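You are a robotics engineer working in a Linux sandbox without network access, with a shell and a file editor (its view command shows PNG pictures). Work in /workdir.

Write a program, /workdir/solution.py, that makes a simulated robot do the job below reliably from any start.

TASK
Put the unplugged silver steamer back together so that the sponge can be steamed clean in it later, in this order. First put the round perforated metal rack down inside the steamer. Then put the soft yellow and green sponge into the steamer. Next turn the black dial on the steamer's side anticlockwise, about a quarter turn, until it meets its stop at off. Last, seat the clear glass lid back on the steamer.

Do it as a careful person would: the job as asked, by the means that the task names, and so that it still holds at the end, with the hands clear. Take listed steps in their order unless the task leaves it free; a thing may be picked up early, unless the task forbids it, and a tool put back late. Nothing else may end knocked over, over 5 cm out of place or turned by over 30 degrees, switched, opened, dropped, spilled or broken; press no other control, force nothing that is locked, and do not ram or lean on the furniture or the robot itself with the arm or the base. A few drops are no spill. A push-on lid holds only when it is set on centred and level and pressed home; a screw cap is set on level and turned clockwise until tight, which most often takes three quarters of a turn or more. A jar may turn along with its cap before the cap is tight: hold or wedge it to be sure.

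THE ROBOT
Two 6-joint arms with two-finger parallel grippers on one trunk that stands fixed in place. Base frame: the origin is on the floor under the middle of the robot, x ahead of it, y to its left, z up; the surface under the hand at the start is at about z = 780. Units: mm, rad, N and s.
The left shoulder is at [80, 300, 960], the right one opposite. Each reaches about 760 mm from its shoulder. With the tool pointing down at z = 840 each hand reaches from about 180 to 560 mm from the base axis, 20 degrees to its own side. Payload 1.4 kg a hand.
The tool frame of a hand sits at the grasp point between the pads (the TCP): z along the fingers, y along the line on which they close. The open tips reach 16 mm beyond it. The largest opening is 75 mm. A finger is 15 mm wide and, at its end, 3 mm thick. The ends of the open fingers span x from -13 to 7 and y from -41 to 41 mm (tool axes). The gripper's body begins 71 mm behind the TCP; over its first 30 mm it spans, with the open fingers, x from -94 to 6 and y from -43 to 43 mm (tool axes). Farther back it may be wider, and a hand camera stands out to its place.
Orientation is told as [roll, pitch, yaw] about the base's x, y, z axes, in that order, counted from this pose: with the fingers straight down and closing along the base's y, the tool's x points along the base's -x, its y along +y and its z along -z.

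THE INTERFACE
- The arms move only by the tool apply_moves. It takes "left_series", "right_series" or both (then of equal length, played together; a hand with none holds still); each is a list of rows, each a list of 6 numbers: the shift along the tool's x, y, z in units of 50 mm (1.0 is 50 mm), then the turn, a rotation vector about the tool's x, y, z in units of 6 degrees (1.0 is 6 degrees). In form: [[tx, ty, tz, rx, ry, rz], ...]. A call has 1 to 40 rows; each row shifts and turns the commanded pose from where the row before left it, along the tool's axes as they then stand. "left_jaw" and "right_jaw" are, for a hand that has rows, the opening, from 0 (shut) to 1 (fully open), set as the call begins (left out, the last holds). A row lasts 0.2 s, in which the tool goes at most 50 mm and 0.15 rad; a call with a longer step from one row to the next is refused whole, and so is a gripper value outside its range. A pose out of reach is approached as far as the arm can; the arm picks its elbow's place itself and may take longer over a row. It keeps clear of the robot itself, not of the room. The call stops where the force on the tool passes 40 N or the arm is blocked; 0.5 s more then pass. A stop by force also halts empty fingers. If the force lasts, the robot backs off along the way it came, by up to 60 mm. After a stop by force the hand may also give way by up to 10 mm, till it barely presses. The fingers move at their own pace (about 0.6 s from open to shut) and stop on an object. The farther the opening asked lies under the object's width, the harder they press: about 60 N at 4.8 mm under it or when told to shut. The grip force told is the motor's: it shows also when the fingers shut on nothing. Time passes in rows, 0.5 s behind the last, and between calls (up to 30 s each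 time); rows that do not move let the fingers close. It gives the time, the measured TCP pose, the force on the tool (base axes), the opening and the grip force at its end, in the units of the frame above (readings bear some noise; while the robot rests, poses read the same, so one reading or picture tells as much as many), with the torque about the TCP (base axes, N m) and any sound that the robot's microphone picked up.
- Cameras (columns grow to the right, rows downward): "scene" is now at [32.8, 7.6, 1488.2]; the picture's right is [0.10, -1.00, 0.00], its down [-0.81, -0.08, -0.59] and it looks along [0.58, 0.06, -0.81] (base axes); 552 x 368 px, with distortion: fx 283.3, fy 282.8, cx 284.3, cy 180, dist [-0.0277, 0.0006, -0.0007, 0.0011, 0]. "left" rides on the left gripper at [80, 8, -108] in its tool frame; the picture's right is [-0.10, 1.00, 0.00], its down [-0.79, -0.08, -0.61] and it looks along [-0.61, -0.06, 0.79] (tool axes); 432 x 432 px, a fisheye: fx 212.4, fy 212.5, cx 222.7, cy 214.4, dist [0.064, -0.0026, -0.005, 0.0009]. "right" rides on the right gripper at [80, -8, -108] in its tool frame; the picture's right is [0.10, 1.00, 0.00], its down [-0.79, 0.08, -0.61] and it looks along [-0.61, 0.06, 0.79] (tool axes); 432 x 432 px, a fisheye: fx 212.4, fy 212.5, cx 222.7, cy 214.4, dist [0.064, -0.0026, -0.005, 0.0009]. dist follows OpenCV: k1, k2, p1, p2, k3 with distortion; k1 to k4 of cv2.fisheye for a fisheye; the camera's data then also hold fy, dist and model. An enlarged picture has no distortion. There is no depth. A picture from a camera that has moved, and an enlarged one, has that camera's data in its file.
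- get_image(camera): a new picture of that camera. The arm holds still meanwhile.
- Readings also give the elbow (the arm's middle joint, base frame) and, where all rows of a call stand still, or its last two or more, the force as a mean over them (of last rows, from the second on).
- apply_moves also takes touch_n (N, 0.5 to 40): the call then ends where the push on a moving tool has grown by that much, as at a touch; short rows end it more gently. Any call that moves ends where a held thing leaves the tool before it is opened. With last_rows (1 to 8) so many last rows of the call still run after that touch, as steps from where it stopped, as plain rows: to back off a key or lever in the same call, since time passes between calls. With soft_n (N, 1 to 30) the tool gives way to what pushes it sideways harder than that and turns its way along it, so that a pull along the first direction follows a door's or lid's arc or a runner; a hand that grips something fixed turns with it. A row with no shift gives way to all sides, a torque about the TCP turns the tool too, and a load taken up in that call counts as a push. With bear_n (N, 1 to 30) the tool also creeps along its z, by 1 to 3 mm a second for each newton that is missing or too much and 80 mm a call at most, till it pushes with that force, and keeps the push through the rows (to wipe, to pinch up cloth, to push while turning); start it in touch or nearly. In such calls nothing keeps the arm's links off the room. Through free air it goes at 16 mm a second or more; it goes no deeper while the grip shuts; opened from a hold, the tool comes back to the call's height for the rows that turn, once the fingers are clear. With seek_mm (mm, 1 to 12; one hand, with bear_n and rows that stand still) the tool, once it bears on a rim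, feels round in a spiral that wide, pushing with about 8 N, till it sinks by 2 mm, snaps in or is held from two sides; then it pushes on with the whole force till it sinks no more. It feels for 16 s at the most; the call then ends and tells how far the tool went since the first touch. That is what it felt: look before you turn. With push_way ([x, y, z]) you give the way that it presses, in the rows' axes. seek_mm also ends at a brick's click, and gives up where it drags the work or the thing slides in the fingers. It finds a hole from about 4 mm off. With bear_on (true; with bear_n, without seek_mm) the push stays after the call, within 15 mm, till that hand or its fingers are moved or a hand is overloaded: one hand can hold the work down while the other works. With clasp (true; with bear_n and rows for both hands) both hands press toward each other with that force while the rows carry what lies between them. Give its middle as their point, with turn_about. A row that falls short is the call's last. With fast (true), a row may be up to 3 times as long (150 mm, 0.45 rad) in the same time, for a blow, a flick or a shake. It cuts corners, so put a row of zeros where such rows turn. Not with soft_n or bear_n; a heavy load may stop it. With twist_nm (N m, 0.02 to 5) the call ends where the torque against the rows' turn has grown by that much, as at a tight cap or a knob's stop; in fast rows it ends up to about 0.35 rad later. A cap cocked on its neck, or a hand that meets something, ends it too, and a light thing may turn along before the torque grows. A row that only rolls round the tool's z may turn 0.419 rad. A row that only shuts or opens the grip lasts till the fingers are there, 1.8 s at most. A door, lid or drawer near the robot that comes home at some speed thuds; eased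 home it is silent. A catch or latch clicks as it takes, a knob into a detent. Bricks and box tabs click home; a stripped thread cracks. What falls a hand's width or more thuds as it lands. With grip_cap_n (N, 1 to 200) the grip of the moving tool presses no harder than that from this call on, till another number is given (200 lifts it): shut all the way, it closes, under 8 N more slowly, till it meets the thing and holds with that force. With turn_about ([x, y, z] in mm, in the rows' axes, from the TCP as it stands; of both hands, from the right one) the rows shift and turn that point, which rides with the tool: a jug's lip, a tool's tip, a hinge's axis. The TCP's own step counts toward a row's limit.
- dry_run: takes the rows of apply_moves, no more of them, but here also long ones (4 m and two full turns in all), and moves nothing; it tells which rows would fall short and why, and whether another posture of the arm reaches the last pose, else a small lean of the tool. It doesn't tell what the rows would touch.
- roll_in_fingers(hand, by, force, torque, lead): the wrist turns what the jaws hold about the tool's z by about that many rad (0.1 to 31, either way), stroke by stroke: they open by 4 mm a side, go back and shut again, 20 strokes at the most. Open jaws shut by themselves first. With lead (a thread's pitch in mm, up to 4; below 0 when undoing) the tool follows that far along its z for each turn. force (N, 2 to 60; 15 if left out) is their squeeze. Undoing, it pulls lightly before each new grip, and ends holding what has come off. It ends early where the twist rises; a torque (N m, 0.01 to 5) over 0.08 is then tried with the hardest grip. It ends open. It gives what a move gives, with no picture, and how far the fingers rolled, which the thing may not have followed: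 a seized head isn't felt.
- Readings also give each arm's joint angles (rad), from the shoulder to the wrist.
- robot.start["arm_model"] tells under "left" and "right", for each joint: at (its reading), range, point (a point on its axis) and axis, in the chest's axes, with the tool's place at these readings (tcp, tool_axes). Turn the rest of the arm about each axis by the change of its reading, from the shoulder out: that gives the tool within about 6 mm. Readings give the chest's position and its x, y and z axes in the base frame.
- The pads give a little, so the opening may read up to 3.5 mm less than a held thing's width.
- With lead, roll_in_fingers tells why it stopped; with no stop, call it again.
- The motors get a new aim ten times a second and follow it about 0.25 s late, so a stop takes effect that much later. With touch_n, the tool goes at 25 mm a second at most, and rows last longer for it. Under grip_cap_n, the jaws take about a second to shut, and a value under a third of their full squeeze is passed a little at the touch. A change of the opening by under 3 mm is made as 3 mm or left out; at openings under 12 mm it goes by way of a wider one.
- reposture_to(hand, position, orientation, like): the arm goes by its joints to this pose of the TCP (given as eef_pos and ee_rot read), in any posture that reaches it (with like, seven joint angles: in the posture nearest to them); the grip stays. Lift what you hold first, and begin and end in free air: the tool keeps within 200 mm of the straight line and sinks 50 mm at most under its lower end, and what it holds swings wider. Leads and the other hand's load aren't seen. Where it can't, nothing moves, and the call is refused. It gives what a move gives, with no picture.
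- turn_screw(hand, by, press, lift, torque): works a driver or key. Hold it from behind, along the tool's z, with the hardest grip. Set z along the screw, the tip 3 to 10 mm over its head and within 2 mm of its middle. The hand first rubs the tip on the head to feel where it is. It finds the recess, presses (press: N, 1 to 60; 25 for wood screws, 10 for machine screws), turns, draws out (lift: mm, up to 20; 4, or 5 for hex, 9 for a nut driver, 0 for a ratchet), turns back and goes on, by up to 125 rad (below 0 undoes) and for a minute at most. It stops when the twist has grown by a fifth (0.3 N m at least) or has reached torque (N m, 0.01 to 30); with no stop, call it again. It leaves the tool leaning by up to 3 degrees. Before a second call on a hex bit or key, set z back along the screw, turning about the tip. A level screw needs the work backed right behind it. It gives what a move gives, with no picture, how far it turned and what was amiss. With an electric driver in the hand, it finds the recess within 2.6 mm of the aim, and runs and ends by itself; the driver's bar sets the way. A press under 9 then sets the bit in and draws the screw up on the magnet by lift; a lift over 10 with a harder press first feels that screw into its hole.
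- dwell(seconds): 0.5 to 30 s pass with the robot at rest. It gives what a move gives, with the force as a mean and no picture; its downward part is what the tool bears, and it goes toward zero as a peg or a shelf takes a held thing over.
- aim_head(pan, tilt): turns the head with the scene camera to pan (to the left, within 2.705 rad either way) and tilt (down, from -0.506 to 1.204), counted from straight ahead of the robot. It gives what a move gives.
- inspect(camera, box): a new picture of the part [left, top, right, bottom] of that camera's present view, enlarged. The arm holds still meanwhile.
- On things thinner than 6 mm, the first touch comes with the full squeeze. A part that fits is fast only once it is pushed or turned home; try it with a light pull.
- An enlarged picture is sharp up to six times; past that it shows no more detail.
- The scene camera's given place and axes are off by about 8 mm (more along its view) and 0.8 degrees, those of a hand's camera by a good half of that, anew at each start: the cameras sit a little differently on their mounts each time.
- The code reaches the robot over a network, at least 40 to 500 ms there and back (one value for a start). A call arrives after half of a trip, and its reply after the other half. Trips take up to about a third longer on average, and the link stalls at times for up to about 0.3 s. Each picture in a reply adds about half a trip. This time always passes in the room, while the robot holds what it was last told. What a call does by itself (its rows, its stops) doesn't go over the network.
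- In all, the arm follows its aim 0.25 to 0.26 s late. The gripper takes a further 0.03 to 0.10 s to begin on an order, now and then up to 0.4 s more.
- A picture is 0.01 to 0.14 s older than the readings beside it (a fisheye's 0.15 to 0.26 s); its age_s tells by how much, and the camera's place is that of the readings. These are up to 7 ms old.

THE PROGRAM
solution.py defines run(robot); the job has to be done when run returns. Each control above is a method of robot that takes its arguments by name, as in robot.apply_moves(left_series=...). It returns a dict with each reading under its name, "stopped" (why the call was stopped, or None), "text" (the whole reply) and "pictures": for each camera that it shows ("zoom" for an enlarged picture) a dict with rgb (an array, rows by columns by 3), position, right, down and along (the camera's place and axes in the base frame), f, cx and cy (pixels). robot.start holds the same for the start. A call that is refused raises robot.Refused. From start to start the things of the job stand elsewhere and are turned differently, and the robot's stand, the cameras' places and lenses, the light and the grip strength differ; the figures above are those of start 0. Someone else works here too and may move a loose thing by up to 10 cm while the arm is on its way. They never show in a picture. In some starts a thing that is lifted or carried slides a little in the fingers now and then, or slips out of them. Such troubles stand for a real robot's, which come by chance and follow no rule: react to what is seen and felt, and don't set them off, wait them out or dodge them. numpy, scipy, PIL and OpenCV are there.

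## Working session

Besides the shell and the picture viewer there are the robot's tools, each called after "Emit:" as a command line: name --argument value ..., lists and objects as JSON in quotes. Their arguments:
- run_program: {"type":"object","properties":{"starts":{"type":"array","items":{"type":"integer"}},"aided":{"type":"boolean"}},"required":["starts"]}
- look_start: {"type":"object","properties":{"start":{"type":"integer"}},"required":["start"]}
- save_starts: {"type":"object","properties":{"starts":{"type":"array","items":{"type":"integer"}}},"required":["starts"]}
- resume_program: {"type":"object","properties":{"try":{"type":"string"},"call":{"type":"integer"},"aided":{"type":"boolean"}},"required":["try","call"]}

Start 0 reads:
clock: 0.0
left_eef_pos: [393.8, 300.1, 890.9]
left_ee_rot: [0.007, 0.014, -0.009]
left_force: [-0.6, -0.8, -0.2]
left_moment: [-0.02, 0.0, 0.01]
left_opening: 75.0
left_finger_force: 0.0
left_joint angles: [0.003, 0.463, 0.0, 1.613, 1.082, 1.578, -0.005]
left_elbow: [198.0, 298.9, 1196.0]
right_eef_pos: [396.3, -302.7, 884.2]
right_ee_rot: [-0.007, 0.004, 0.002]
right_force: [-0.5, 0.0, -0.5]
right_moment: [0.01, -0.01, -0.04]
right_opening: 75.0
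right_finger_force: 0.0
right_joint angles: [-0.003, 0.468, 0.0, 1.63, 1.047, 1.578, -0.005]
right_elbow: [199.2, -301.0, 1196.1]
chest position: [-0.0, 0.1, 960.3]
chest axes: [[1.0, 0.0, 0.0], [0.0, 1.0, 0.0], [0.0, 0.0, 1.0]]
head pan, tilt: [0.096, 0.944]
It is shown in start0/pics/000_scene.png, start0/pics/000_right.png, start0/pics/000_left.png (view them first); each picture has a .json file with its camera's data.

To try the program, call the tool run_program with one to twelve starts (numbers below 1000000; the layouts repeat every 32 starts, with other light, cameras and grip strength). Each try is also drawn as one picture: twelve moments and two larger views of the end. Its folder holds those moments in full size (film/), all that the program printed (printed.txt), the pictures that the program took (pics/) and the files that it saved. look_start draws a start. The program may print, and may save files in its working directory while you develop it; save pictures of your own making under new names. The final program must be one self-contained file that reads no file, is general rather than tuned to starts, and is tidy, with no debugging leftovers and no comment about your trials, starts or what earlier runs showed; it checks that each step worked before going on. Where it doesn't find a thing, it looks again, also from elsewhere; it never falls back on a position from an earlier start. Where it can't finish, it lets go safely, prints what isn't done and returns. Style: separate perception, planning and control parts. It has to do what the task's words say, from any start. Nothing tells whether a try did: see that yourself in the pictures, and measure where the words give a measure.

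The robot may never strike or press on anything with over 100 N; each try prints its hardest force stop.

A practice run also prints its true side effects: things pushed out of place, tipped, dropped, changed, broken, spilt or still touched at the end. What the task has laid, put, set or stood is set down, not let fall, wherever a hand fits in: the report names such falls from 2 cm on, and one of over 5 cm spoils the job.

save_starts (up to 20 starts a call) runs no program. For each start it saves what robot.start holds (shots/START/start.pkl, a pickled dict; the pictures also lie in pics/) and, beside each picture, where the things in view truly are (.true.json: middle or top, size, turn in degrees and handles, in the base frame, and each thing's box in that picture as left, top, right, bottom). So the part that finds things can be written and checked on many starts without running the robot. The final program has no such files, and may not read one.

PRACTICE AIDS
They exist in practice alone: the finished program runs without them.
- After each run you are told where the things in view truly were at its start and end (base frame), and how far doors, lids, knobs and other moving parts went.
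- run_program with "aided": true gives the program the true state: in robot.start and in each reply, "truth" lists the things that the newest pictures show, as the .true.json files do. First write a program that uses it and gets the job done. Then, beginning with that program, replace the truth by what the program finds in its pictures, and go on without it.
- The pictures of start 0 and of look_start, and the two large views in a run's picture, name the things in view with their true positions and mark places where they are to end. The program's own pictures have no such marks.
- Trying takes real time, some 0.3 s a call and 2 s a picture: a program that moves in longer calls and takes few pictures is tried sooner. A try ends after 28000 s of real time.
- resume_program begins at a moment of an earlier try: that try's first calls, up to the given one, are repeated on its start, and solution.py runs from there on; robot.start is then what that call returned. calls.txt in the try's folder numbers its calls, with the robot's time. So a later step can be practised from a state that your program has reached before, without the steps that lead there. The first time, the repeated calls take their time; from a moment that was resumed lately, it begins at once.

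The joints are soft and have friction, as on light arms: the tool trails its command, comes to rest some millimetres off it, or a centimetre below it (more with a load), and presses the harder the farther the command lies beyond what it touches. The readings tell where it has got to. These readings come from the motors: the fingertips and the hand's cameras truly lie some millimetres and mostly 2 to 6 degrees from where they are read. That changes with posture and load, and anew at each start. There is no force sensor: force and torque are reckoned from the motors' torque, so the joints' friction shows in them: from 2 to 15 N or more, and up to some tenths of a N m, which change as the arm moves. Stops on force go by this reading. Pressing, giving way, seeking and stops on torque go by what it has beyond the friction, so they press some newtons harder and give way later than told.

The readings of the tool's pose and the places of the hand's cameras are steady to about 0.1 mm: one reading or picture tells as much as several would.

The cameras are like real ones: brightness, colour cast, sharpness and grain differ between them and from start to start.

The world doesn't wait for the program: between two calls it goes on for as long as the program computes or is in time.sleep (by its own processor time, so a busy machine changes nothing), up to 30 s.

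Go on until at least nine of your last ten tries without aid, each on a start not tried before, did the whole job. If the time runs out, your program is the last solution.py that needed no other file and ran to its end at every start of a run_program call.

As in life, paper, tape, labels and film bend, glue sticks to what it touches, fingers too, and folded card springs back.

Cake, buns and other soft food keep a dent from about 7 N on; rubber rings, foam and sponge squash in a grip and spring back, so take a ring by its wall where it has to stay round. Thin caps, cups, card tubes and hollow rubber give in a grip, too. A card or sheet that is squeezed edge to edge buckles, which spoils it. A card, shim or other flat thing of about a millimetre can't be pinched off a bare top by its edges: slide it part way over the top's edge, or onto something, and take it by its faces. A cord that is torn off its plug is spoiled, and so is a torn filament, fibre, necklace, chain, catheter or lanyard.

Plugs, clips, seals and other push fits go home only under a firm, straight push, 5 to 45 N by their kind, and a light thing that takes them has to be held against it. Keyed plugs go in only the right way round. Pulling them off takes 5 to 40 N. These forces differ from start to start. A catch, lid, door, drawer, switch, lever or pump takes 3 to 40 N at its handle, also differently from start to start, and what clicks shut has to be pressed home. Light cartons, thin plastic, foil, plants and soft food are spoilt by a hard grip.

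```bash
cd /workdir && ls -laR . | head -50 && cat start0/pics/*.json; nproc; free -g; python3 -V; pip list 2>/dev/null | head -50
```

```text
.:
total 16
drwxr-xr-x  4 agent agent 4096 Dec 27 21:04 .
drwxr-xr-x 22 root  root  4096 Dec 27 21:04 ..
drwxr-xr-x  2 agent agent 4096 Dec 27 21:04 pics
drwxr-xr-x  3 agent agent 4096 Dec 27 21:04 start0

./pics:
total 8
drwxr-xr-x 2 agent agent 4096 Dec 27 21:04 .
drwxr-xr-x 4 agent agent 4096 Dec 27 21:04 ..

./start0:
total 12
drwxr-xr-x 3 agent agent 4096 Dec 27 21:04 .
drwxr-xr-x 4 agent agent 4096 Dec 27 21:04 ..
drwxr-xr-x 2 agent agent 4096 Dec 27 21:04 pics

./start0/pics:
total 716
drwxr-xr-x 2 agent agent   4096 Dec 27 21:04 .
drwxr-xr-x 3 agent agent   4096 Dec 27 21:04 ..
-rw-r--r-- 1 agent agent    270 Jan  1  1970 000_left.json
-rw-r--r-- 1 agent agent 206957 Jan  1  1970 000_left.png
-rw-r--r-- 1 agent agent    270 Jan  1  1970 000_right.json
-rw-r--r-- 1 agent agent 222961 Jan  1  1970 000_right.png
-rw-r--r-- 1 agent agent    270 Jan  1  1970 000_scene.json
-rw-r--r-- 1 agent agent 276466 Jan  1  1970 000_scene.png
{"position": [316.4, 307.2, 999.4], "right": [0.1067, 0.9942, 0.0069], "down": [0.7944, -0.0894, 0.6008], "along": [0.598, -0.0586, -0.7994], "f": 212.4, "cx": 222.7, "cy": 214.4, "fy": 212.5, "dist": [0.064, -0.0026, -0.005, 0.0009], "model": "fisheye", "age_s": 0.243}{"position": [317.0, -309.7, 992.4], "right": [-0.0977, 0.9952, -0.0049], "down": [0.7879, 0.0803, 0.6106], "along": [0.608, 0.0558, -0.792], "f": 212.4, "cx": 222.7, "cy": 214.4, "fy": 212.5, "dist": [0.064, -0.0026, -0.005, 0.0009], "model": "fisheye", "age_s": 0.204}{"position": [32.8, 7.6, 1488.2], "right": [0.0955, -0.9954, 0.0], "down": [-0.8066, -0.0774, -0.586], "along": [0.5834, 0.056, -0.8103], "f": 283.3, "cx": 284.3, "cy":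 180.0, "fy": 282.8, "dist": [-0.0277, 0.0006, -0.0007, 0.0011, 0], "model": "radial", "age_s": 0.039}2
               total        used        free      shared  buff/cache   available
Mem:               3           0           3           0           0           3
Swap:              0           0           0
Python 3.13.15
```

View /workdir/start0/pics/000_scene.png

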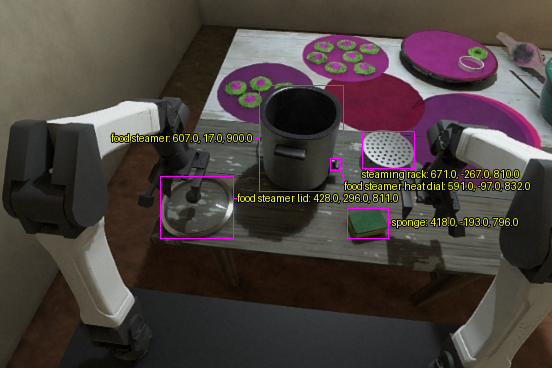

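View /workdir/start0/pics/000_right.png

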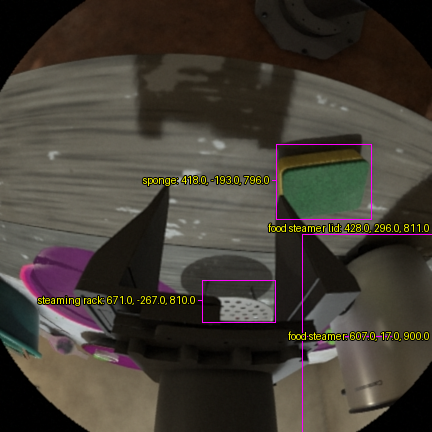

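View /workdir/start0/pics/000_left.png

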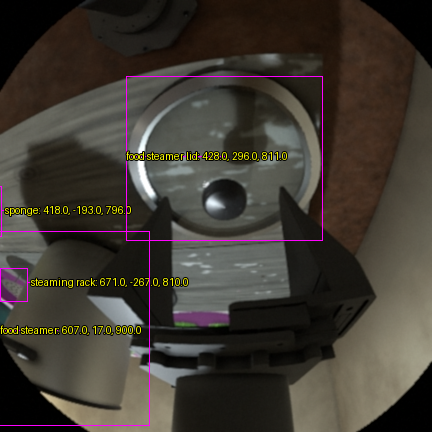

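Emit:
save_starts --starts '[0,1,2,3,4,5,6,7,8,9,10,11,12,13,14,15,16,17,18,19]'

```text
shots/0: start.pkl, pics/000_scene.true.json, pics/000_right.true.json, pics/000_left.true.json
shots/1: start.pkl, pics/000_scene.true.json, pics/000_right.true.json, pics/000_left.true.json
shots/2: start.pkl, pics/000_scene.true.json, pics/000_right.true.json, pics/000_left.true.json
shots/3: start.pkl, pics/000_scene.true.json, pics/000_right.true.json, pics/000_left.true.json
shots/4: start.pkl, pics/000_scene.true.json, pics/000_right.true.json, pics/000_left.true.json
shots/5: start.pkl, pics/000_scene.true.json, pics/000_right.true.json, pics/000_left.true.json
shots/6: start.pkl, pics/000_scene.true.json, pics/000_right.true.json, pics/000_left.true.json
shots/7: start.pkl, pics/000_scene.true.json, pics/000_right.true.json, pics/000_left.true.json
shots/8: start.pkl, pics/000_scene.true.json, pics/000_right.true.json, pics/000_left.true.json
shots/9: start.pkl, pics/000_scene.true.json, pics/000_right.true.json, pics/000_left.true.json
shots/10: start.pkl, pics/000_scene.true.json, pics/000_right.true.json, pics/000_left.true.json
shots/11: start.pkl, pics/000_scene.true.json, pics/000_right.true.json, pics/000_left.true.json
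shots/12: start.pkl, pics/000_scene.true.json, pics/000_right.true.json, pics/000_left.true.json
shots/13: start.pkl, pics/000_scene.true.json, pics/000_right.true.json, pics/000_left.true.json
shots/14: start.pkl, pics/000_scene.true.json, pics/000_right.true.json, pics/000_left.true.json
shots/15: start.pkl, pics/000_scene.true.json, pics/000_right.true.json, pics/000_left.true.json
shots/16: start.pkl, pics/000_scene.true.json, pics/000_right.true.json, pics/000_left.true.json
shots/17: start.pkl, pics/000_scene.true.json, pics/000_right.true.json, pics/000_left.true.json
shots/18: start.pkl, pics/000_scene.true.json, pics/000_right.true.json, pics/000_left.true.json
shots/19: start.pkl, pics/000_scene.true.json, pics/000_right.true.json, pics/000_left.true.json
```

```bash
cd /workdir && python3 -c "
import numpy, scipy, PIL, cv2
print(numpy.__version__, scipy.__version__, PIL.__version__, cv2.__version__)
"; python3 -c "import matplotlib; print(matplotlib.__version__)"; python3 -c "import sklearn"; python3 -c "import torch"; which gcc g++ cc
```

```text
2.3.5 1.16.1 12.3.0 4.12.0Traceback (most recent call last):
  File "<string>", line 1, in <module>
    import matplotlib; print(matplotlib.__version__)
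    ^^^^^^^^^^^^^^^^^
ModuleNotFoundError: No module named 'matplotlib'
Traceback (most recent call last):
  File "<string>", line 1, in <module>
    import sklearn
ModuleNotFoundError: No module named 'sklearn'
Traceback (most recent call last):
  File "<string>", line 1, in <module>
    import torch
ModuleNotFoundError: No module named 'torch'
which: no gcc in (/usr/local/sbin:/usr/local/bin:/usr/sbin:/usr/bin:/sbin:/bin)
which: no g++ in (/usr/local/sbin:/usr/local/bin:/usr/sbin:/usr/bin:/sbin:/bin)
which: no cc in (/usr/local/sbin:/usr/local/bin:/usr/sbin:/usr/bin:/sbin:/bin)
```

```bash
cd /workdir && ls shots/0 shots/0/pics; cat shots/0/pics/000_scene.true.json; echo; cat shots/1/pics/000_scene.true.json; echo; python3 -c "
import pickle
d=pickle.load(open('shots/0/start.pkl','rb'))
for k,v in d.items():
    if k=='pictures':
        for c,p in v.items():
            print(c,{kk:(vv if kk!='rgb' else vv.shape) for kk,vv in p.items()})
    else: print(k,':',v)
"
```

```text
shots/0:
pics
start.pkl

shots/0/pics:
000_left.json
000_left.png
000_left.true.json
000_right.json
000_right.png
000_right.true.json
000_scene.json
000_scene.png
000_scene.true.json
{"time_s": 0.0, "things": [{"name": "steaming rack", "centre": [671.0, -267.0, 810.0], "size": [160.0, 160.0, 61.0], "yaw": -23.0, "tilt": 0, "foot_top_z": [779.0, 840.0], "box": [362, 131, 414, 168]}, {"name": "food steamer", "centre": [607.0, 17.0, 900.0], "size": [270.0, 206.0, 240.0], "yaw": -8.0, "tilt": 0, "foot_top_z": [780.0, 1020.0], "handles": [[731.0, 0.0, 982.0], [483.0, 33.0, 982.0]], "box": [259, 85, 343, 191]}, {"name": "sponge", "centre": [418.0, -193.0, 796.0], "corners": [[376.0, -160.0, 783.0], [403.0, -245.0, 809.0], [460.0, -226.0, 783.0], [433.0, -141.0, 783.0]], "top_z": 812.0, "box": [347, 208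, 388, 238]}, {"name": "food steamer heat dial", "centre": [591.0, -97.0, 832.0], "handles": [[592.0, -96.0, 832.0]], "moves": "turns", "axis": [-0.13, -0.99, 0.0], "pivot": [593.0, -87.0, 832.0], "now": 120.0, "shut_open": [210.0, 0.0], "box": [330, 158, 340, 170]}, {"name": "food steamer lid", "centre": [428.0, 296.0, 811.0], "size": [210.0, 206.0, 63.0], "yaw": 19.0, "tilt": 0, "foot_top_z": [780.0, 843.0], "handles": [[428.0, 296.0, 835.0]], "box": [160, 176, 233, 238]}]}
{"time_s": 0.0, "things": [{"name": "steaming rack", "centre": [475.0, -319.0, 810.0], "size": [160.0, 160.0, 61.0], "yaw": 173.0, "tilt": 0, "foot_top_z": [779.0, 840.0], "box": [371, 124, 430, 169]}, {"name": "food steamer", "centre": [415.0, -40.0, 900.0], "size": [270.0, 206.0, 240.0], "yaw": -8.0, "tilt": 0, "foot_top_z": [780.0, 1020.0], "handles": [[539.0, -58.0, 982.0], [291.0, -23.0, 982.0]], "box": [249, 83, 354, 210]}, {"name": "sponge", "centre": [307.0, -412.0, 796.0], "corners": [[262.0, -383.0, 783.0], [263.0, -443.0, 783.0], [352.0, -441.0, 797.0], [351.0, -381.0, 783.0]], "top_z": 812.0, "box": [427, 185, 468, 225]}, {"name": "food steamer heat dial", "centre": [399.0, -154.0, 832.0], "handles": [[399.0, -153.0, 832.0]], "moves": "turns", "axis": [-0.14, -0.99, 0.0], "pivot": [400.0, -144.0, 832.0], "now": 120.0, "shut_open": [210.0, 0.0], "box": [341, 165, 350, 178]}, {"name": "food steamer lid", "centre": [475.0, 238.0, 811.0], "size": [210.0, 206.0, 63.0], "yaw": 2.0, "tilt": 0, "foot_top_z": [780.0, 843.0], "handles": [[475.0, 238.0, 835.0]], "box": [161, 132, 236, 196]}, {"name": "food steamer cord", "centre": [617.0, -12.0, 788.0], "corners": [[429.0, 58.0, 810.0], [768.0, -127.0, 809.0], [780.0, -117.0, 798.0], [438.0, 79.0, 794.0]], "top_z": 810.0, "box": [253, 76, 319, 172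]}, {"name": "food steamer plug", "centre": [723.0, -130.0, 801.0], "size": [36.0, 40.0, 43.0], "yaw": 91.0, "tilt": 7, "foot_top_z": [778.0, 825.0], "box": [314, 79, 326, 87]}, {"name": "net mat", "centre": [697.0, -592.0, 782.0], "corners": [[517.0, -691.0, 781.0], [796.0, -773.0, 783.0], [885.0, -512.0, 783.0], [598.0, -412.0, 781.0]], "top_z": 784.0, "own_corners": [[848.0, -730.0, 783.0], [851.0, -457.0, 781.0], [562.0, -439.0, 781.0], [543.0, -727.0, 782.0]], "lies_open": 1.0, "box": [399, 85, 502, 146]}]}
stopped : None
text : clock: 0.0
left_eef_pos: [393.8, 300.1, 890.9]
left_ee_rot: [0.007, 0.014, -0.009]
left_force: [-0.6, -0.8, -0.2]
left_moment: [-0.02, 0.0, 0.01]
left_opening: 75.0
left_finger_force: 0.0
left_joint angles: [0.003, 0.463, 0.0, 1.613, 1.082, 1.578, -0.005]
left_elbow: [198.0, 298.9, 1196.0]
right_eef_pos: [396.3, -302.7, 884.2]
right_ee_rot: [-0.007, 0.004, 0.002]
right_force: [-0.5, 0.0, -0.5]
right_moment: [0.01, -0.01, -0.04]
right_opening: 75.0
right_finger_force: 0.0
right_joint angles: [-0.003, 0.468, 0.0, 1.63, 1.047, 1.578, -0.005]
right_elbow: [199.2, -301.0, 1196.1]
chest position: [-0.0, 0.1, 960.3]
chest axes: [[1.0, 0.0, 0.0], [0.0, 1.0, 0.0], [0.0, 0.0, 1.0]]
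head pan, tilt: [0.096, 0.944]
clock : 0.0
left_eef_pos : [393.8, 300.1, 890.9]
left_ee_rot : [0.007, 0.014, -0.009]
left_force : [-0.6, -0.8, -0.2]
left_moment : [-0.02, 0.0, 0.01]
left_opening : 75.0
left_finger_force : 0.0
left_joint angles : [0.003, 0.463, 0.0, 1.613, 1.082, 1.578, -0.005]
left_elbow : [198.0, 298.9, 1196.0]
right_eef_pos : [396.3, -302.7, 884.2]
right_ee_rot : [-0.007, 0.004, 0.002]
right_force : [-0.5, 0.0, -0.5]
right_moment : [0.01, -0.01, -0.04]
right_opening : 75.0
right_finger_force : 0.0
right_joint angles : [-0.003, 0.468, 0.0, 1.63, 1.047, 1.578, -0.005]
right_elbow : [199.2, -301.0, 1196.1]
chest position : [-0.0, 0.1, 960.3]
chest axes : [[1.0, 0.0, 0.0], [0.0, 1.0, 0.0], [0.0, 0.0, 1.0]]
head pan, tilt : [0.096, 0.944]
scene {'position': array([  32.8,    7.6, 1488.2]), 'right': array([ 0.0955, -0.9954,  0.    ]), 'down': array([-0.8066, -0.0774, -0.586 ]), 'along': array([ 0.5834,  0.056 , -0.8103]), 'f': 283.3, 'cx': 284.3, 'cy': 180.0, 'fy': 282.8, 'dist': array([-0.0277,  0.0006, -0.0007,  0.0011,  0.    ]), 'model': 'radial', 'age_s': 0.039, 'rgb': (368, 552, 3)}
right {'position': array([ 317. , -309.7,  992.4]), 'right': array([-0.0977,  0.9952, -0.0049]), 'down': array([0.7879, 0.0803, 0.6106]), 'along': array([ 0.608 ,  0.0558, -0.792 ]), 'f': 212.4, 'cx': 222.7, 'cy': 214.4, 'fy': 212.5, 'dist': array([ 0.064 , -0.0026, -0.005 ,  0.0009]), 'model': 'fisheye', 'age_s': 0.204, 'rgb': (432, 432, 3)}
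left {'position': array([316.4, 307.2, 999.4]), 'right': array([0.1067, 0.9942, 0.0069]), 'down': array([ 0.7944, -0.0894,  0.6008]), 'along': array([ 0.598 , -0.0586, -0.7994]), 'f': 212.4, 'cx': 222.7, 'cy': 214.4, 'fy': 212.5, 'dist': array([ 0.064 , -0.0026, -0.005 ,  0.0009]), 'model': 'fisheye', 'age_s': 0.243, 'rgb': (432, 432, 3)}
arm_model : {'left': {'at': [0.00367, 0.46234, 0.0, 1.61234, 1.08176, 1.57778, -0.00489], 'range': [[-2.58309, 3.01942], [-1.53589, 2.05949], [0.0, 0.0], [0.03491, 3.05433], [-1.53589, 1.53589], [0.03491, 3.10669], [-2.05949, 2.05949]], 'point': [[60.0, 300.0, -40.9], [80.0, 299.9, 0.0], [80.0, 299.9, 0.0], [197.8, 299.5, 236.3], [441.3, 298.6, 170.5], [479.7, 298.4, 96.0], [439.7, 298.8, 61.2]], 'axis': [[0.0, 0.0, -1.0], [0.0037, 1.0, 0.0], [0.0, 0.0, 0.0], [0.0037, 1.0, 0.0], [0.0037, 1.0, 0.0], [0.9999, -0.0037, -0.0148], [0.0148, -0.0071, 0.9999]], 'slides': [False, False, False, False, False, False, False], 'tcp': [393.7, 300.1, -69.1], 'tool_axes': [[-0.9999, 0.0085, 0.0148], [0.0086, 0.9999, 0.0069], [-0.0148, 0.0071, -0.9999]]}, 'right': {'at': [-0.00401, 0.46757, 0.0, 1.62979, 1.04737, 1.57708, -0.00506], 'range': [[-2.58309, 3.01942], [-1.53589, 2.05949], [0.0, 0.0], [0.03491, 3.05433], [-1.53589, 1.53589], [0.03491, 3.10669], [-2.05949, 2.05949]], 'point': [[60.0, -300.0, -40.9], [80.0, -300.1, 0.0], [80.0, -300.1, 0.0], [199.0, -300.5, 235.7], [441.0, -301.5, 164.4], [480.2, -301.7, 90.3], [440.6, -301.7, 55.1]], 'axis': [[0.0, 0.0, 1.0], [0.004, 1.0, 0.0], [0.0, 0.0, 0.0], [0.004, 1.0, 0.0], [0.004, 1.0, 0.0], [-1.0, 0.004, 0.0031], [-0.0031, -0.0062, -1.0]], 'slides': [False, False, False, False, False, False, False], 'tcp': [396.2, -302.6, -75.7], 'tool_axes': [[-1.0, -0.0011, 0.0031], [-0.0011, 1.0, -0.0062], [-0.0031,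 -0.0062, -1.0]]}}
```

Emit:
save_starts --starts '[20,21,22,23,24,25,26,27,28,29,30,31]'

```text
shots/20: start.pkl, pics/000_scene.true.json, pics/000_right.true.json, pics/000_left.true.json
shots/21: start.pkl, pics/000_scene.true.json, pics/000_right.true.json, pics/000_left.true.json
shots/22: start.pkl, pics/000_scene.true.json, pics/000_right.true.json, pics/000_left.true.json
shots/23: start.pkl, pics/000_scene.true.json, pics/000_right.true.json, pics/000_left.true.json
shots/24: start.pkl, pics/000_scene.true.json, pics/000_right.true.json, pics/000_left.true.json
shots/25: start.pkl, pics/000_scene.true.json, pics/000_right.true.json, pics/000_left.true.json
shots/26: start.pkl, pics/000_scene.true.json, pics/000_right.true.json, pics/000_left.true.json
shots/27: start.pkl, pics/000_scene.true.json, pics/000_right.true.json, pics/000_left.true.json
shots/28: start.pkl, pics/000_scene.true.json, pics/000_right.true.json, pics/000_left.true.json
shots/29: start.pkl, pics/000_scene.true.json, pics/000_right.true.json, pics/000_left.true.json
shots/30: start.pkl, pics/000_scene.true.json, pics/000_right.true.json, pics/000_left.true.json
shots/31: start.pkl, pics/000_scene.true.json, pics/000_right.true.json, pics/000_left.true.json
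```

```bash
mkdir -p /workdir/dev && cd /workdir && cat > dev/summ.py <<'E'
import json,pickle,numpy as np
from PIL import Image,ImageDraw
for s in range(32):
    t={}
    for c in ('left','right','scene'):
        for x in json.load(open(f'shots/{s}/pics/000_{c}.true.json'))['things']: t[x['name']]=x
    d=pickle.load(open(f'shots/{s}/start.pkl','rb'))
    st=t['food steamer'];di=t.get('food steamer heat dial');l=t['food steamer lid'];r=t['steaming rack'];sp=t['sponge']
    f=lambda v:'('+','.join('%d'%a for a in v)+')'
    print(s,'st',f(st['centre']),f(st['size']),st['yaw'],'dial',di and (f(di['centre']),di['axis'],di['now']),'lid',f(l['centre']),f(l['size']),'rack',f(r['centre']),f(r['size']),'sp',f(sp['centre']),'L',f(d['left_eef_pos']),[k for k in t if k not in('food steamer','food steamer heat dial','food steamer lid','steaming rack','sponge','food steamer cord','food steamer plug')])
for k in range(4):
    im=Image.new('RGB',(552*3,368*3))
    for i in range(8):
        s=k*8+i
        a=Image.open(f'shots/{s}/pics/000_scene.png').convert('RGB');ImageDraw.Draw(a).text((5,5),str(s),fill='yellow')
        im.paste(a,(552*(i%3),368*(i//3)))
    im.save(f'dev/m{k}.png')
E
python3 dev/summ.py
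```

```text
0 st (607,17,900) (270,206,240) -8.0 dial ('(591,-97,832)', [-0.13, -0.99, 0.0], 120.0) lid (428,296,811) (210,206,63) rack (671,-267,810) (160,160,61) sp (418,-193,796) L (393,300,890) []
1 st (415,-40,900) (270,206,240) -8.0 dial ('(399,-154,832)', [-0.14, -0.99, 0.0], 120.0) lid (475,238,811) (210,206,63) rack (475,-319,810) (160,160,61) sp (307,-412,796) L (394,296,886) ['net mat']
2 st (648,-15,900) (270,206,240) -86.0 dial ('(533,-23,832)', [-1.0, -0.07, 0.0], 120.0) lid (419,298,811) (210,206,63) rack (653,-278,810) (160,160,61) sp (390,-214,796) L (398,302,886) []
3 st (503,0,900) (270,206,240) -90.0 dial ('(388,0,832)', [-1.0, 0.0, 0.0], 120.0) lid (479,284,811) (210,206,63) rack (512,-278,810) (160,160,61) sp (310,-330,796) L (393,299,890) ['net mat', 'raw flower cracker']
4 st (553,-50,900) (270,206,240) -90.0 dial ('(438,-50,832)', [-1.0, 0.0, 0.0], 120.0) lid (487,233,811) (210,206,63) rack (578,-312,810) (160,160,61) sp (312,-297,796) L (397,299,885) ['net mat']
5 st (489,51,900) (270,206,240) -14.0 dial ('(462,-61,832)', [-0.24, -0.97, 0.0], 120.0) lid (386,353,811) (210,206,63) rack (626,-222,810) (160,160,61) sp (434,-249,796) L (397,301,885) ['net mat']
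6 st (492,-13,900) (270,206,240) -99.0 dial ('(378,5,832)', [-0.99, 0.15, 0.0], 120.0) lid (488,299,811) (210,206,63) rack (502,-279,810) (160,160,61) sp (319,-213,796) L (396,299,885) ['net mat', 'raw flower cracker']
7 st (420,-73,900) (270,206,240) -8.0 dial ('(405,-187,832)', [-0.13, -0.99, 0.0], 120.0) lid (405,206,811) (210,206,63) rack (547,-332,810) (160,160,61) sp (352,-373,796) L (397,300,885) []
8 st (468,-57,900) (270,206,240) -91.0 dial ('(353,-56,832)', [-1.0, 0.01, 0.0], 120.0) lid (408,250,811) (210,206,63) rack (575,-337,810) (160,160,61) sp (418,-398,796) L (398,299,885) ['net mat']
9 st (530,38,900) (270,206,240) -13.0 dial ('(505,-75,832)', [-0.22, -0.98, 0.0], 120.0) lid (411,318,811) (210,206,63) rack (581,-235,810) (160,160,61) sp (323,-331,796) L (396,297,885) ['net mat', 'raw flower cracker']
10 st (526,-24,900) (270,206,240) -19.0 dial ('(489,-133,832)', [-0.33, -0.95, 0.0], 120.0) lid (443,293,811) (210,206,63) rack (620,-304,810) (160,160,61) sp (333,-280,796) L (397,302,885) ['net mat']
11 st (581,-26,900) (270,206,240) -87.0 dial ('(466,-33,832)', [-1.0, -0.06, 0.0], 120.0) lid (525,295,811) (210,206,63) rack (672,-274,810) (160,160,61) sp (364,-299,796) L (397,299,884) []
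12 st (594,-11,900) (270,206,240) -24.0 dial ('(547,-116,832)', [-0.41, -0.91, 0.0], 120.0) lid (438,294,811) (210,206,63) rack (643,-277,810) (160,160,61) sp (442,-279,796) L (397,299,884) []
13 st (445,-47,900) (270,206,240) -142.0 dial ('(375,44,832)', [-0.61, 0.79, 0.0], 120.0) lid (374,239,811) (210,206,63) rack (597,-358,810) (160,160,61) sp (321,-351,796) L (397,299,885) ['net mat']
14 st (591,-8,900) (270,206,240) -100.0 dial ('(477,12,832)', [-0.98, 0.18, 0.0], 120.0) lid (460,304,811) (210,206,63) rack (623,-272,810) (160,160,61) sp (351,-219,796) L (397,299,885) ['net mat']
15 st (587,40,900) (270,206,240) -72.0 dial ('(478,4,832)', [-0.95, -0.31, 0.0], 120.0) lid (411,327,811) (210,206,63) rack (628,-262,810) (160,160,61) sp (406,-247,796) L (396,301,886) ['net mat']
16 st (603,50,900) (270,206,240) -90.0 dial ('(488,50,832)', [-1.0, 0.0, 0.0], 120.0) lid (394,334,811) (210,206,63) rack (626,-234,810) (160,160,61) sp (340,-209,796) L (396,301,885) ['net mat']
17 st (607,11,900) (270,206,240) -90.0 dial ('(492,11,832)', [-1.0, 0.0, 0.0], 120.0) lid (494,290,811) (210,206,63) rack (662,-306,810) (160,160,61) sp (509,-347,796) L (395,297,888) []
18 st (603,50,900) (270,206,240) -90.0 dial ('(488,50,832)', [-1.0, 0.0, 0.0], 120.0) lid (372,300,811) (210,206,63) rack (628,-223,810) (160,160,61) sp (422,-299,796) L (394,302,888) ['net mat']
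19 st (589,-69,900) (270,206,240) -75.0 dial ('(477,-98,832)', [-0.97, -0.25, 0.0], 120.0) lid (398,248,811) (210,206,63) rack (645,-337,810) (160,160,61) sp (474,-373,796) L (399,301,885) []
20 st (591,44,900) (270,206,240) -91.0 dial ('(476,47,832)', [-1.0, 0.03, 0.0], 120.0) lid (424,334,811) (210,206,63) rack (633,-245,810) (160,160,61) sp (483,-219,796) L (397,300,885) ['net mat']
21 st (603,0,900) (270,206,240) -90.0 dial ('(488,0,832)', [-1.0, 0.0, 0.0], 120.0) lid (355,227,811) (210,206,63) rack (611,-284,810) (160,160,61) sp (355,-220,796) L (399,298,885) ['net mat']
22 st (549,-9,900) (270,206,240) -15.0 dial ('(520,-121,832)', [-0.25, -0.97, 0.0], 120.0) lid (442,296,811) (210,206,63) rack (604,-294,810) (160,160,61) sp (336,-316,796) L (398,297,885) ['net mat']
23 st (626,26,900) (270,206,240) -91.0 dial ('(511,28,832)', [-1.0, 0.02, 0.0], 120.0) lid (416,350,811) (210,206,63) rack (616,-226,810) (160,160,61) sp (374,-233,796) L (398,300,882) ['net mat']
24 st (567,-51,900) (270,206,240) -87.0 dial ('(452,-58,832)', [-1.0, -0.06, 0.0], 120.0) lid (546,261,811) (210,206,63) rack (615,-326,810) (160,160,61) sp (410,-355,796) L (399,299,885) []
25 st (503,0,900) (270,206,240) -90.0 dial ('(388,0,832)', [-1.0, 0.0, 0.0], 120.0) lid (260,238,811) (210,206,63) rack (527,-284,810) (160,160,61) sp (304,-359,796) L (396,302,884) ['net mat', 'raw flower cracker']
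26 st (486,-21,900) (270,206,240) -29.0 dial ('(431,-122,832)', [-0.48, -0.88, 0.0], 120.0) lid (372,294,811) (210,206,63) rack (640,-270,810) (160,160,61) sp (492,-278,796) L (396,302,885) ['net mat']
27 st (553,50,900) (270,206,240) -90.0 dial ('(438,50,832)', [-1.0, 0.0, 0.0], 120.0) lid (479,351,811) (210,206,63) rack (572,-214,810) (160,160,61) sp (354,-217,796) L (398,300,886) ['net mat', 'raw flower cracker']
28 st (500,-27,900) (270,206,240) -83.0 dial ('(385,-41,832)', [-0.99, -0.12, 0.0], 120.0) lid (546,304,811) (210,206,63) rack (574,-294,810) (160,160,61) sp (280,-190,796) L (397,300,885) ['net mat', 'raw flower cracker']
29 st (653,100,900) (270,206,240) -90.0 dial ('(538,100,832)', [-1.0, 0.0, 0.0], 120.0) lid (424,396,811) (210,206,63) rack (689,-141,810) (160,160,61) sp (484,-241,796) L (398,300,885) ['net mat']
30 st (653,0,900) (270,206,240) -90.0 dial ('(538,0,832)', [-1.0, 0.0, 0.0], 120.0) lid (427,286,811) (210,206,63) rack (694,-281,810) (160,160,61) sp (481,-225,796) L (397,300,885) []
31 st (565,51,900) (270,206,240) -89.0 dial ('(450,50,832)', [-1.0, -0.01, 0.0], 120.0) lid (406,343,811) (210,206,63) rack (615,-231,810) (160,160,61) sp (376,-314,796) L (397,302,885) ['net mat']
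```

View /workdir/dev/m0.png

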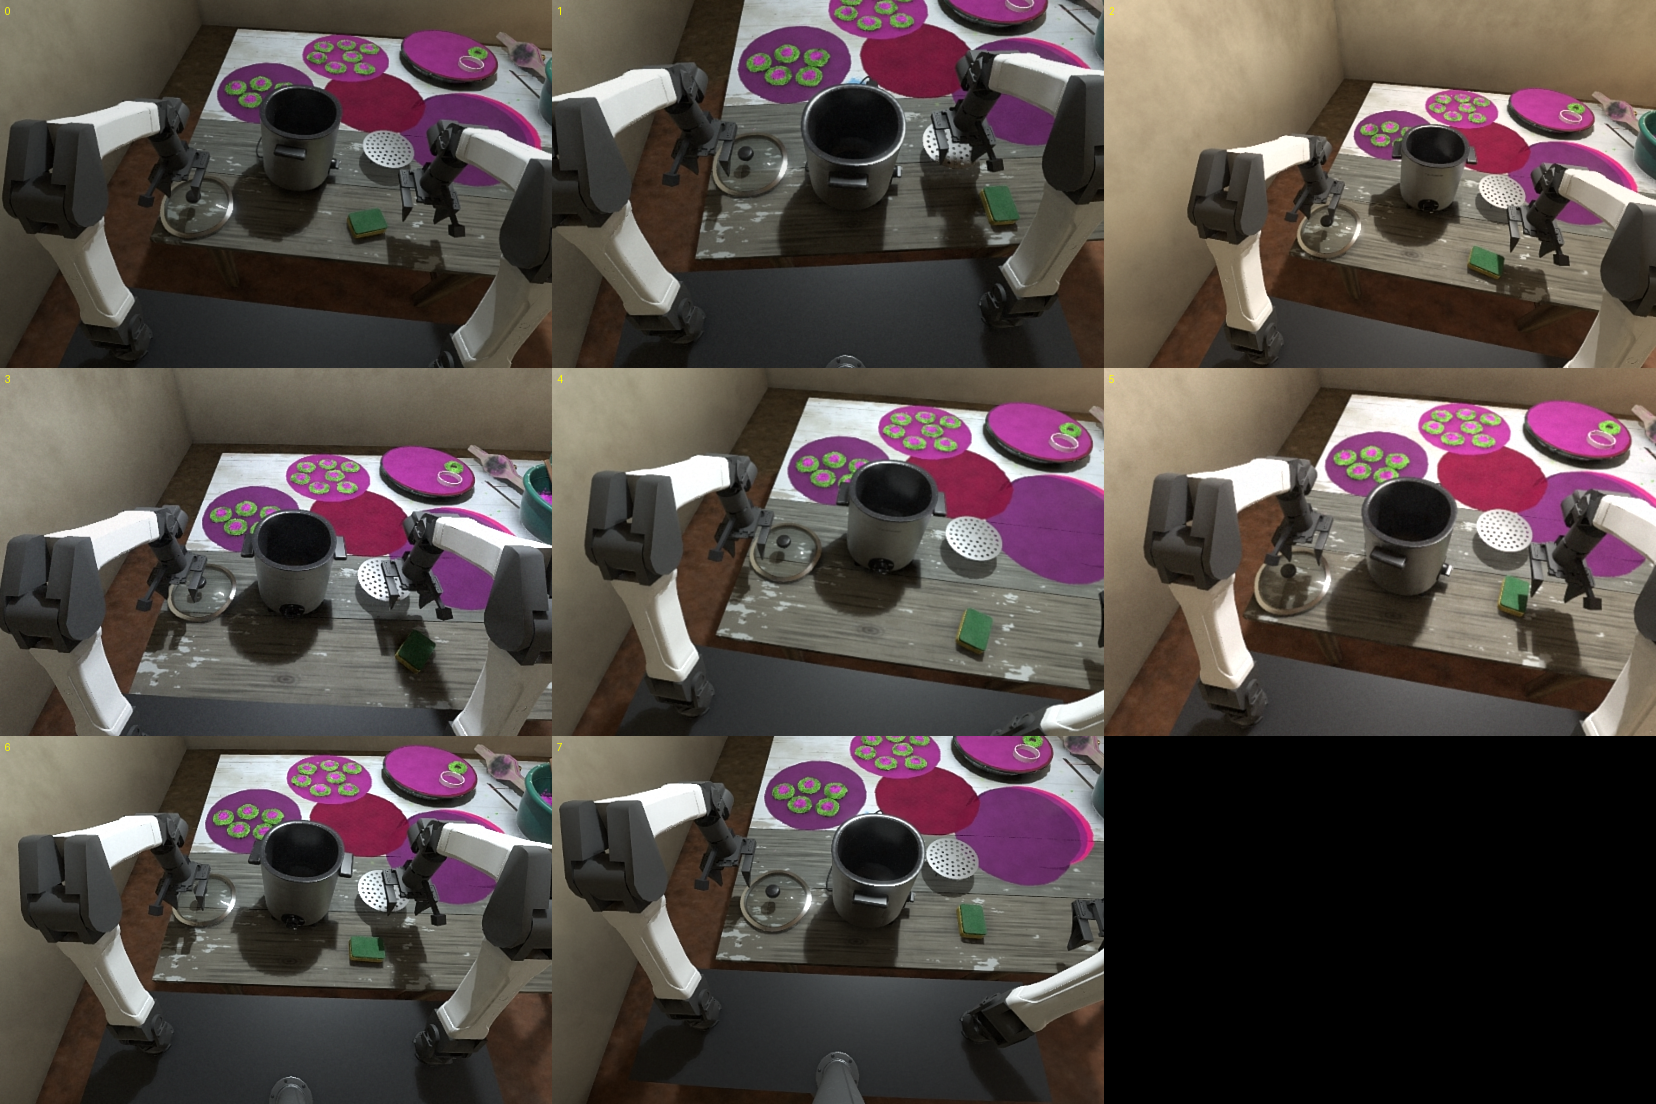

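View /workdir/dev/m1.png

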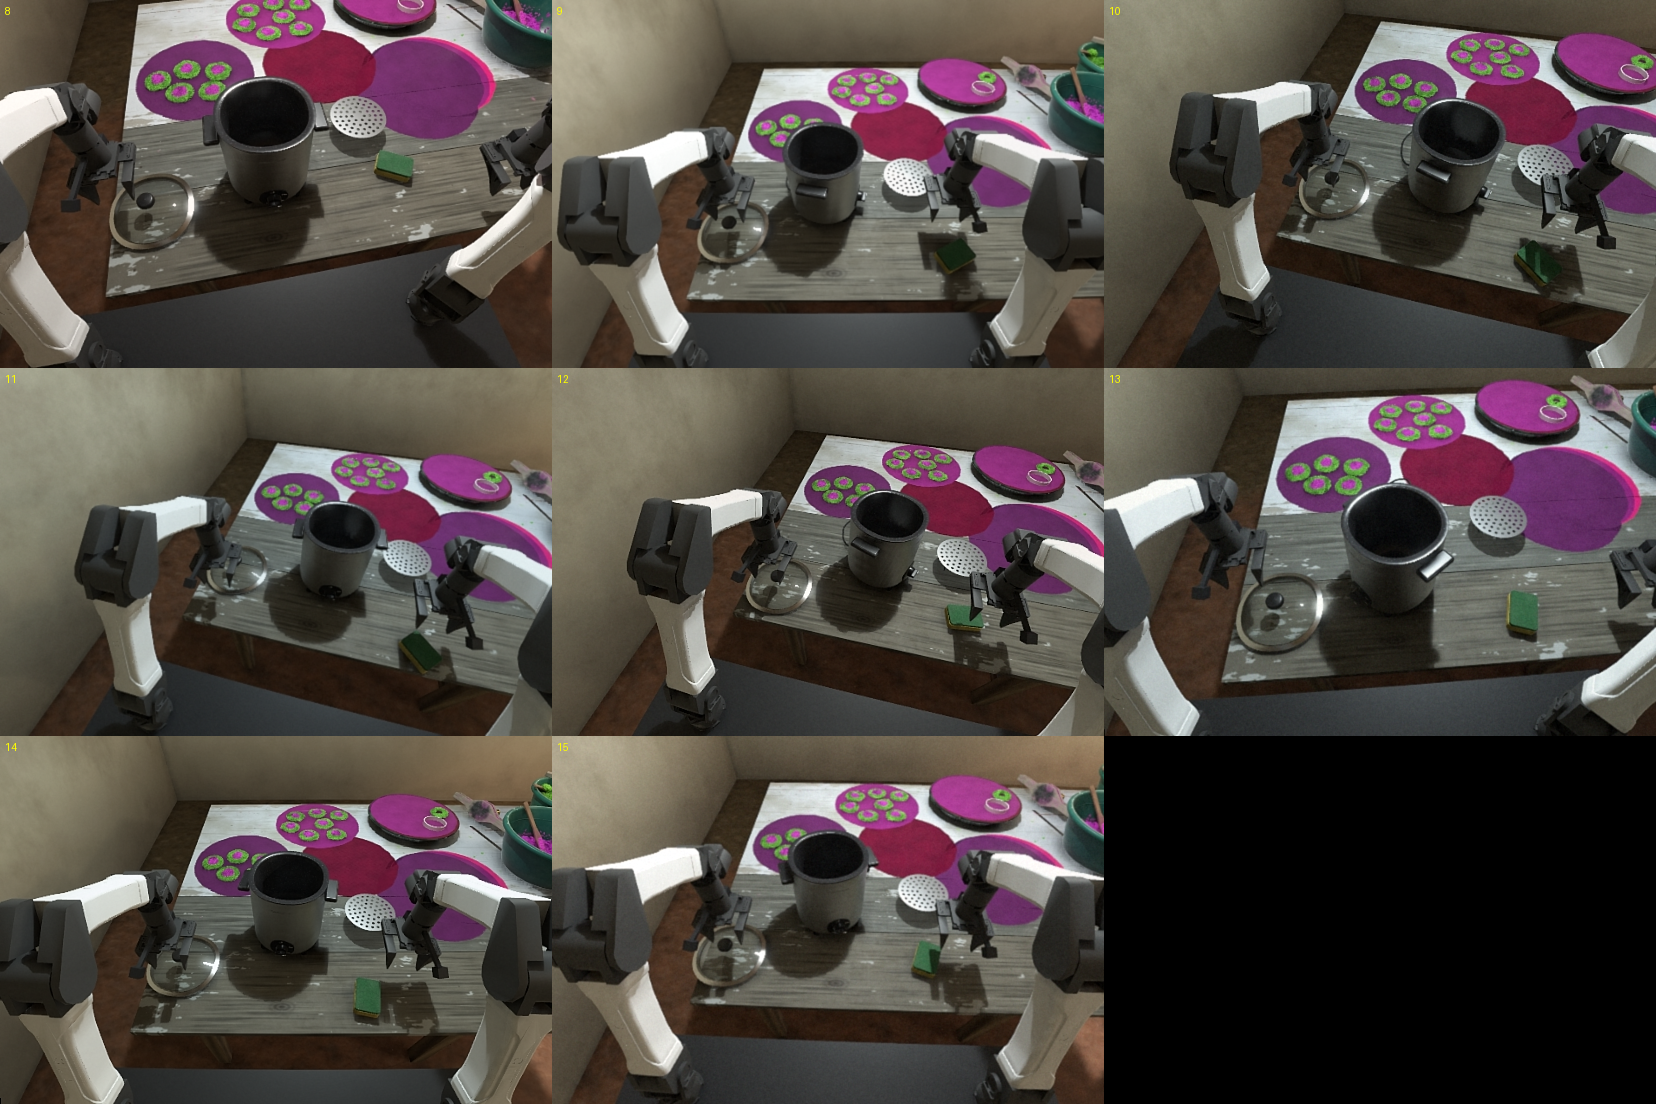

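```bash
cd /workdir && cat > solution.py <<'E'
import numpy as np
from PIL import Image
def run(robot):
    for t in robot.start['truth'] if isinstance(robot.start['truth'],list) else [robot.start['truth']]:
        print(t)
    tr=robot.start['truth']
    for i,b in enumerate([[280,80,380,220],[400,130,500,200],[180,145,280,225],[300,180,360,220]]):
        r=robot.inspect(camera='scene',box=b)
        print(r['text'],{k:v for k,v in r['pictures']['zoom'].items() if k!='rgb'},r['pictures']['zoom']['rgb'].shape)
    r=robot.get_image(camera='left'); print(r['text'], r['pictures'].keys())
    r=robot.apply_moves(left_series=[[0,0,-1,0,0,0]]*2); print(r['text'], r['pictures'].keys(), r.keys())
    r=robot.dry_run(left_series=[[0,0,-10,0,0,0]]*2); print(r)
E
```

```text
(no output)
```

Emit:
run_program --starts '[4]' --aided true

```text
start 4: the program ran to its end; ended at 2 s after 7 calls; force stops 0; side effects: none; picture: runs/003_start4/film.png
truly, at the start (base frame, mm): steaming rack middle [578.0, -312.0, 810.0], turned 88.0 degrees; food steamer middle [553.0, -50.0, 900.0], turned -90.0 degrees; sponge middle [312.0, -297.0, 796.0]; food steamer heat dial middle [438.0, -50.0, 832.0], turned to 120.0 degrees (shut 210.0, open 0.0); food steamer lid middle [487.0, 233.0, 811.0], turned 69.0 degrees; net mat middle [697.0, -592.0, 782.0], its own corners [[848.0, -730.0, 783.0], [851.0, -457.0, 781.0], [562.0, -439.0, 781.0], [543.0, -727.0, 782.0]], 100% lying open
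truly, at the end (base frame, mm): steaming rack middle [578.0, -312.0, 810.0], turned 88.0 degrees; food steamer middle [553.0, -50.0, 900.0], turned -90.0 degrees; sponge middle [312.0, -297.0, 796.0]; food steamer heat dial middle [438.0, -50.0, 832.0], turned to 120.0 degrees (shut 210.0, open 0.0); food steamer lid middle [487.0, 233.0, 811.0], turned 69.0 degrees; net mat middle [697.0, -592.0, 782.0], its own corners [[848.0, -730.0, 783.0], [851.0, -457.0, 781.0], [562.0, -439.0, 781.0], [543.0, -727.0, 782.0]], 100% lying open
truly, parts that move: food steamer heat dial turns from 210 (shut) to 0 (open) degrees: 120 at the start, 120 to 120 on the way, 120 at the end
ght_force: [-0.4, 0.5, 0.4]
right_moment: [-0.02, -0.04, -0.01]
right_opening: 75.0
right_finger_force: 0.0
right_joint angles: [-0.792, 0.461, 0.0, 1.627, 1.038, 1.58, -0.791]
right_elbow: [155.8, -398.0, 1195.9]
left joints allow a turn about the tool's z of: [2.094, -2.094]
chest position: [-0.1, -0.0, 959.9]
chest axes: [[1.0, 0.0, 0.0], [0.0, 1.0, 0.0], [0.0, 0.0, 1.0]]
head pan, tilt: [0.141, 0.963] dict_keys([]) dict_keys(['stopped', 'text', 'clock', 'left_eef_pos', 'left_ee_rot', 'left_force', 'left_moment', 'left_opening', 'left_finger_force', 'left_joint angles', 'left_elbow', 'right_eef_pos', 'right_ee_rot', 'right_force', 'right_moment', 'right_opening', 'right_finger_force', 'right_joint angles', 'right_elbow', "left joints allow a turn about the tool's z of", 'chest position', 'chest axes', 'head pan, tilt', 'truth', 'pictures'])
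{'stopped': None, 'text': 'left hand would fall short: row 1, 2 (row 1: joint 4 at its end (1 is at the shoulder); short by 475.0 mm and 0.0 rad; no clear posture reaches the last pose from here)', 'left hand would fall short': 'row 1, 2 (row 1: joint 4 at its end (1 is at the shoulder); short by 475.0 mm and 0.0 rad; no clear posture reaches the last pose from here)', 'truth': [{'name': 'steaming rack', 'centre': [578.0, -312.0, 810.0], 'size': [160.0, 160.0, 61.0], 'yaw': 88.0, 'tilt': 0, 'foot_top_z': [779.0, 840.0]}, {'name': 'food steamer', 'centre': [553.0, -50.0, 900.0], 'size': [270.0, 206.0, 240.0], 'yaw': -90.0, 'tilt': 0, 'foot_top_z': [780.0, 1020.0], 'handles': [[553.0, -175.0, 982.0], [553.0, 75.0, 982.0]]}, {'name': 'sponge', 'centre': [312.0, -297.0, 796.0], 'corners': [[260.0, -310.0, 783.0], [344.0, -341.0, 797.0], [364.0, -284.0, 783.0], [280.0, -253.0, 783.0]], 'top_z': 812.0}, {'name': 'food steamer heat dial', 'centre': [438.0, -50.0, 832.0], 'handles': [[439.0, -50.0, 832.0]], 'moves': 'turns', 'axis': [-1.0, 0.0, 0.0], 'pivot': [448.0, -50.0, 832.0], 'now': 120.0, 'shut_open': [210.0, 0.0]}, {'name': 'food steamer lid', 'centre': [487.0, 233.0, 811.0], 'size': [210.0, 206.0, 63.0], 'yaw': 69.0, 'tilt': 0, 'foot_top_z': [780.0, 843.0], 'handles': [[487.0, 233.0, 835.0]]}, {'name': 'net mat', 'centre': [697.0, -592.0, 782.0], 'corners': [[517.0, -691.0, 781.0], [796.0, -773.0, 783.0], [885.0, -512.0, 783.0], [598.0, -412.0, 781.0]], 'top_z': 784.0, 'own_corners': [[848.0, -730.0, 783.0], [851.0, -457.0, 781.0], [562.0, -439.0, 781.0], [543.0, -727.0, 782.0]], 'lies_open': 1.0}], 'pictures': {}}
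```

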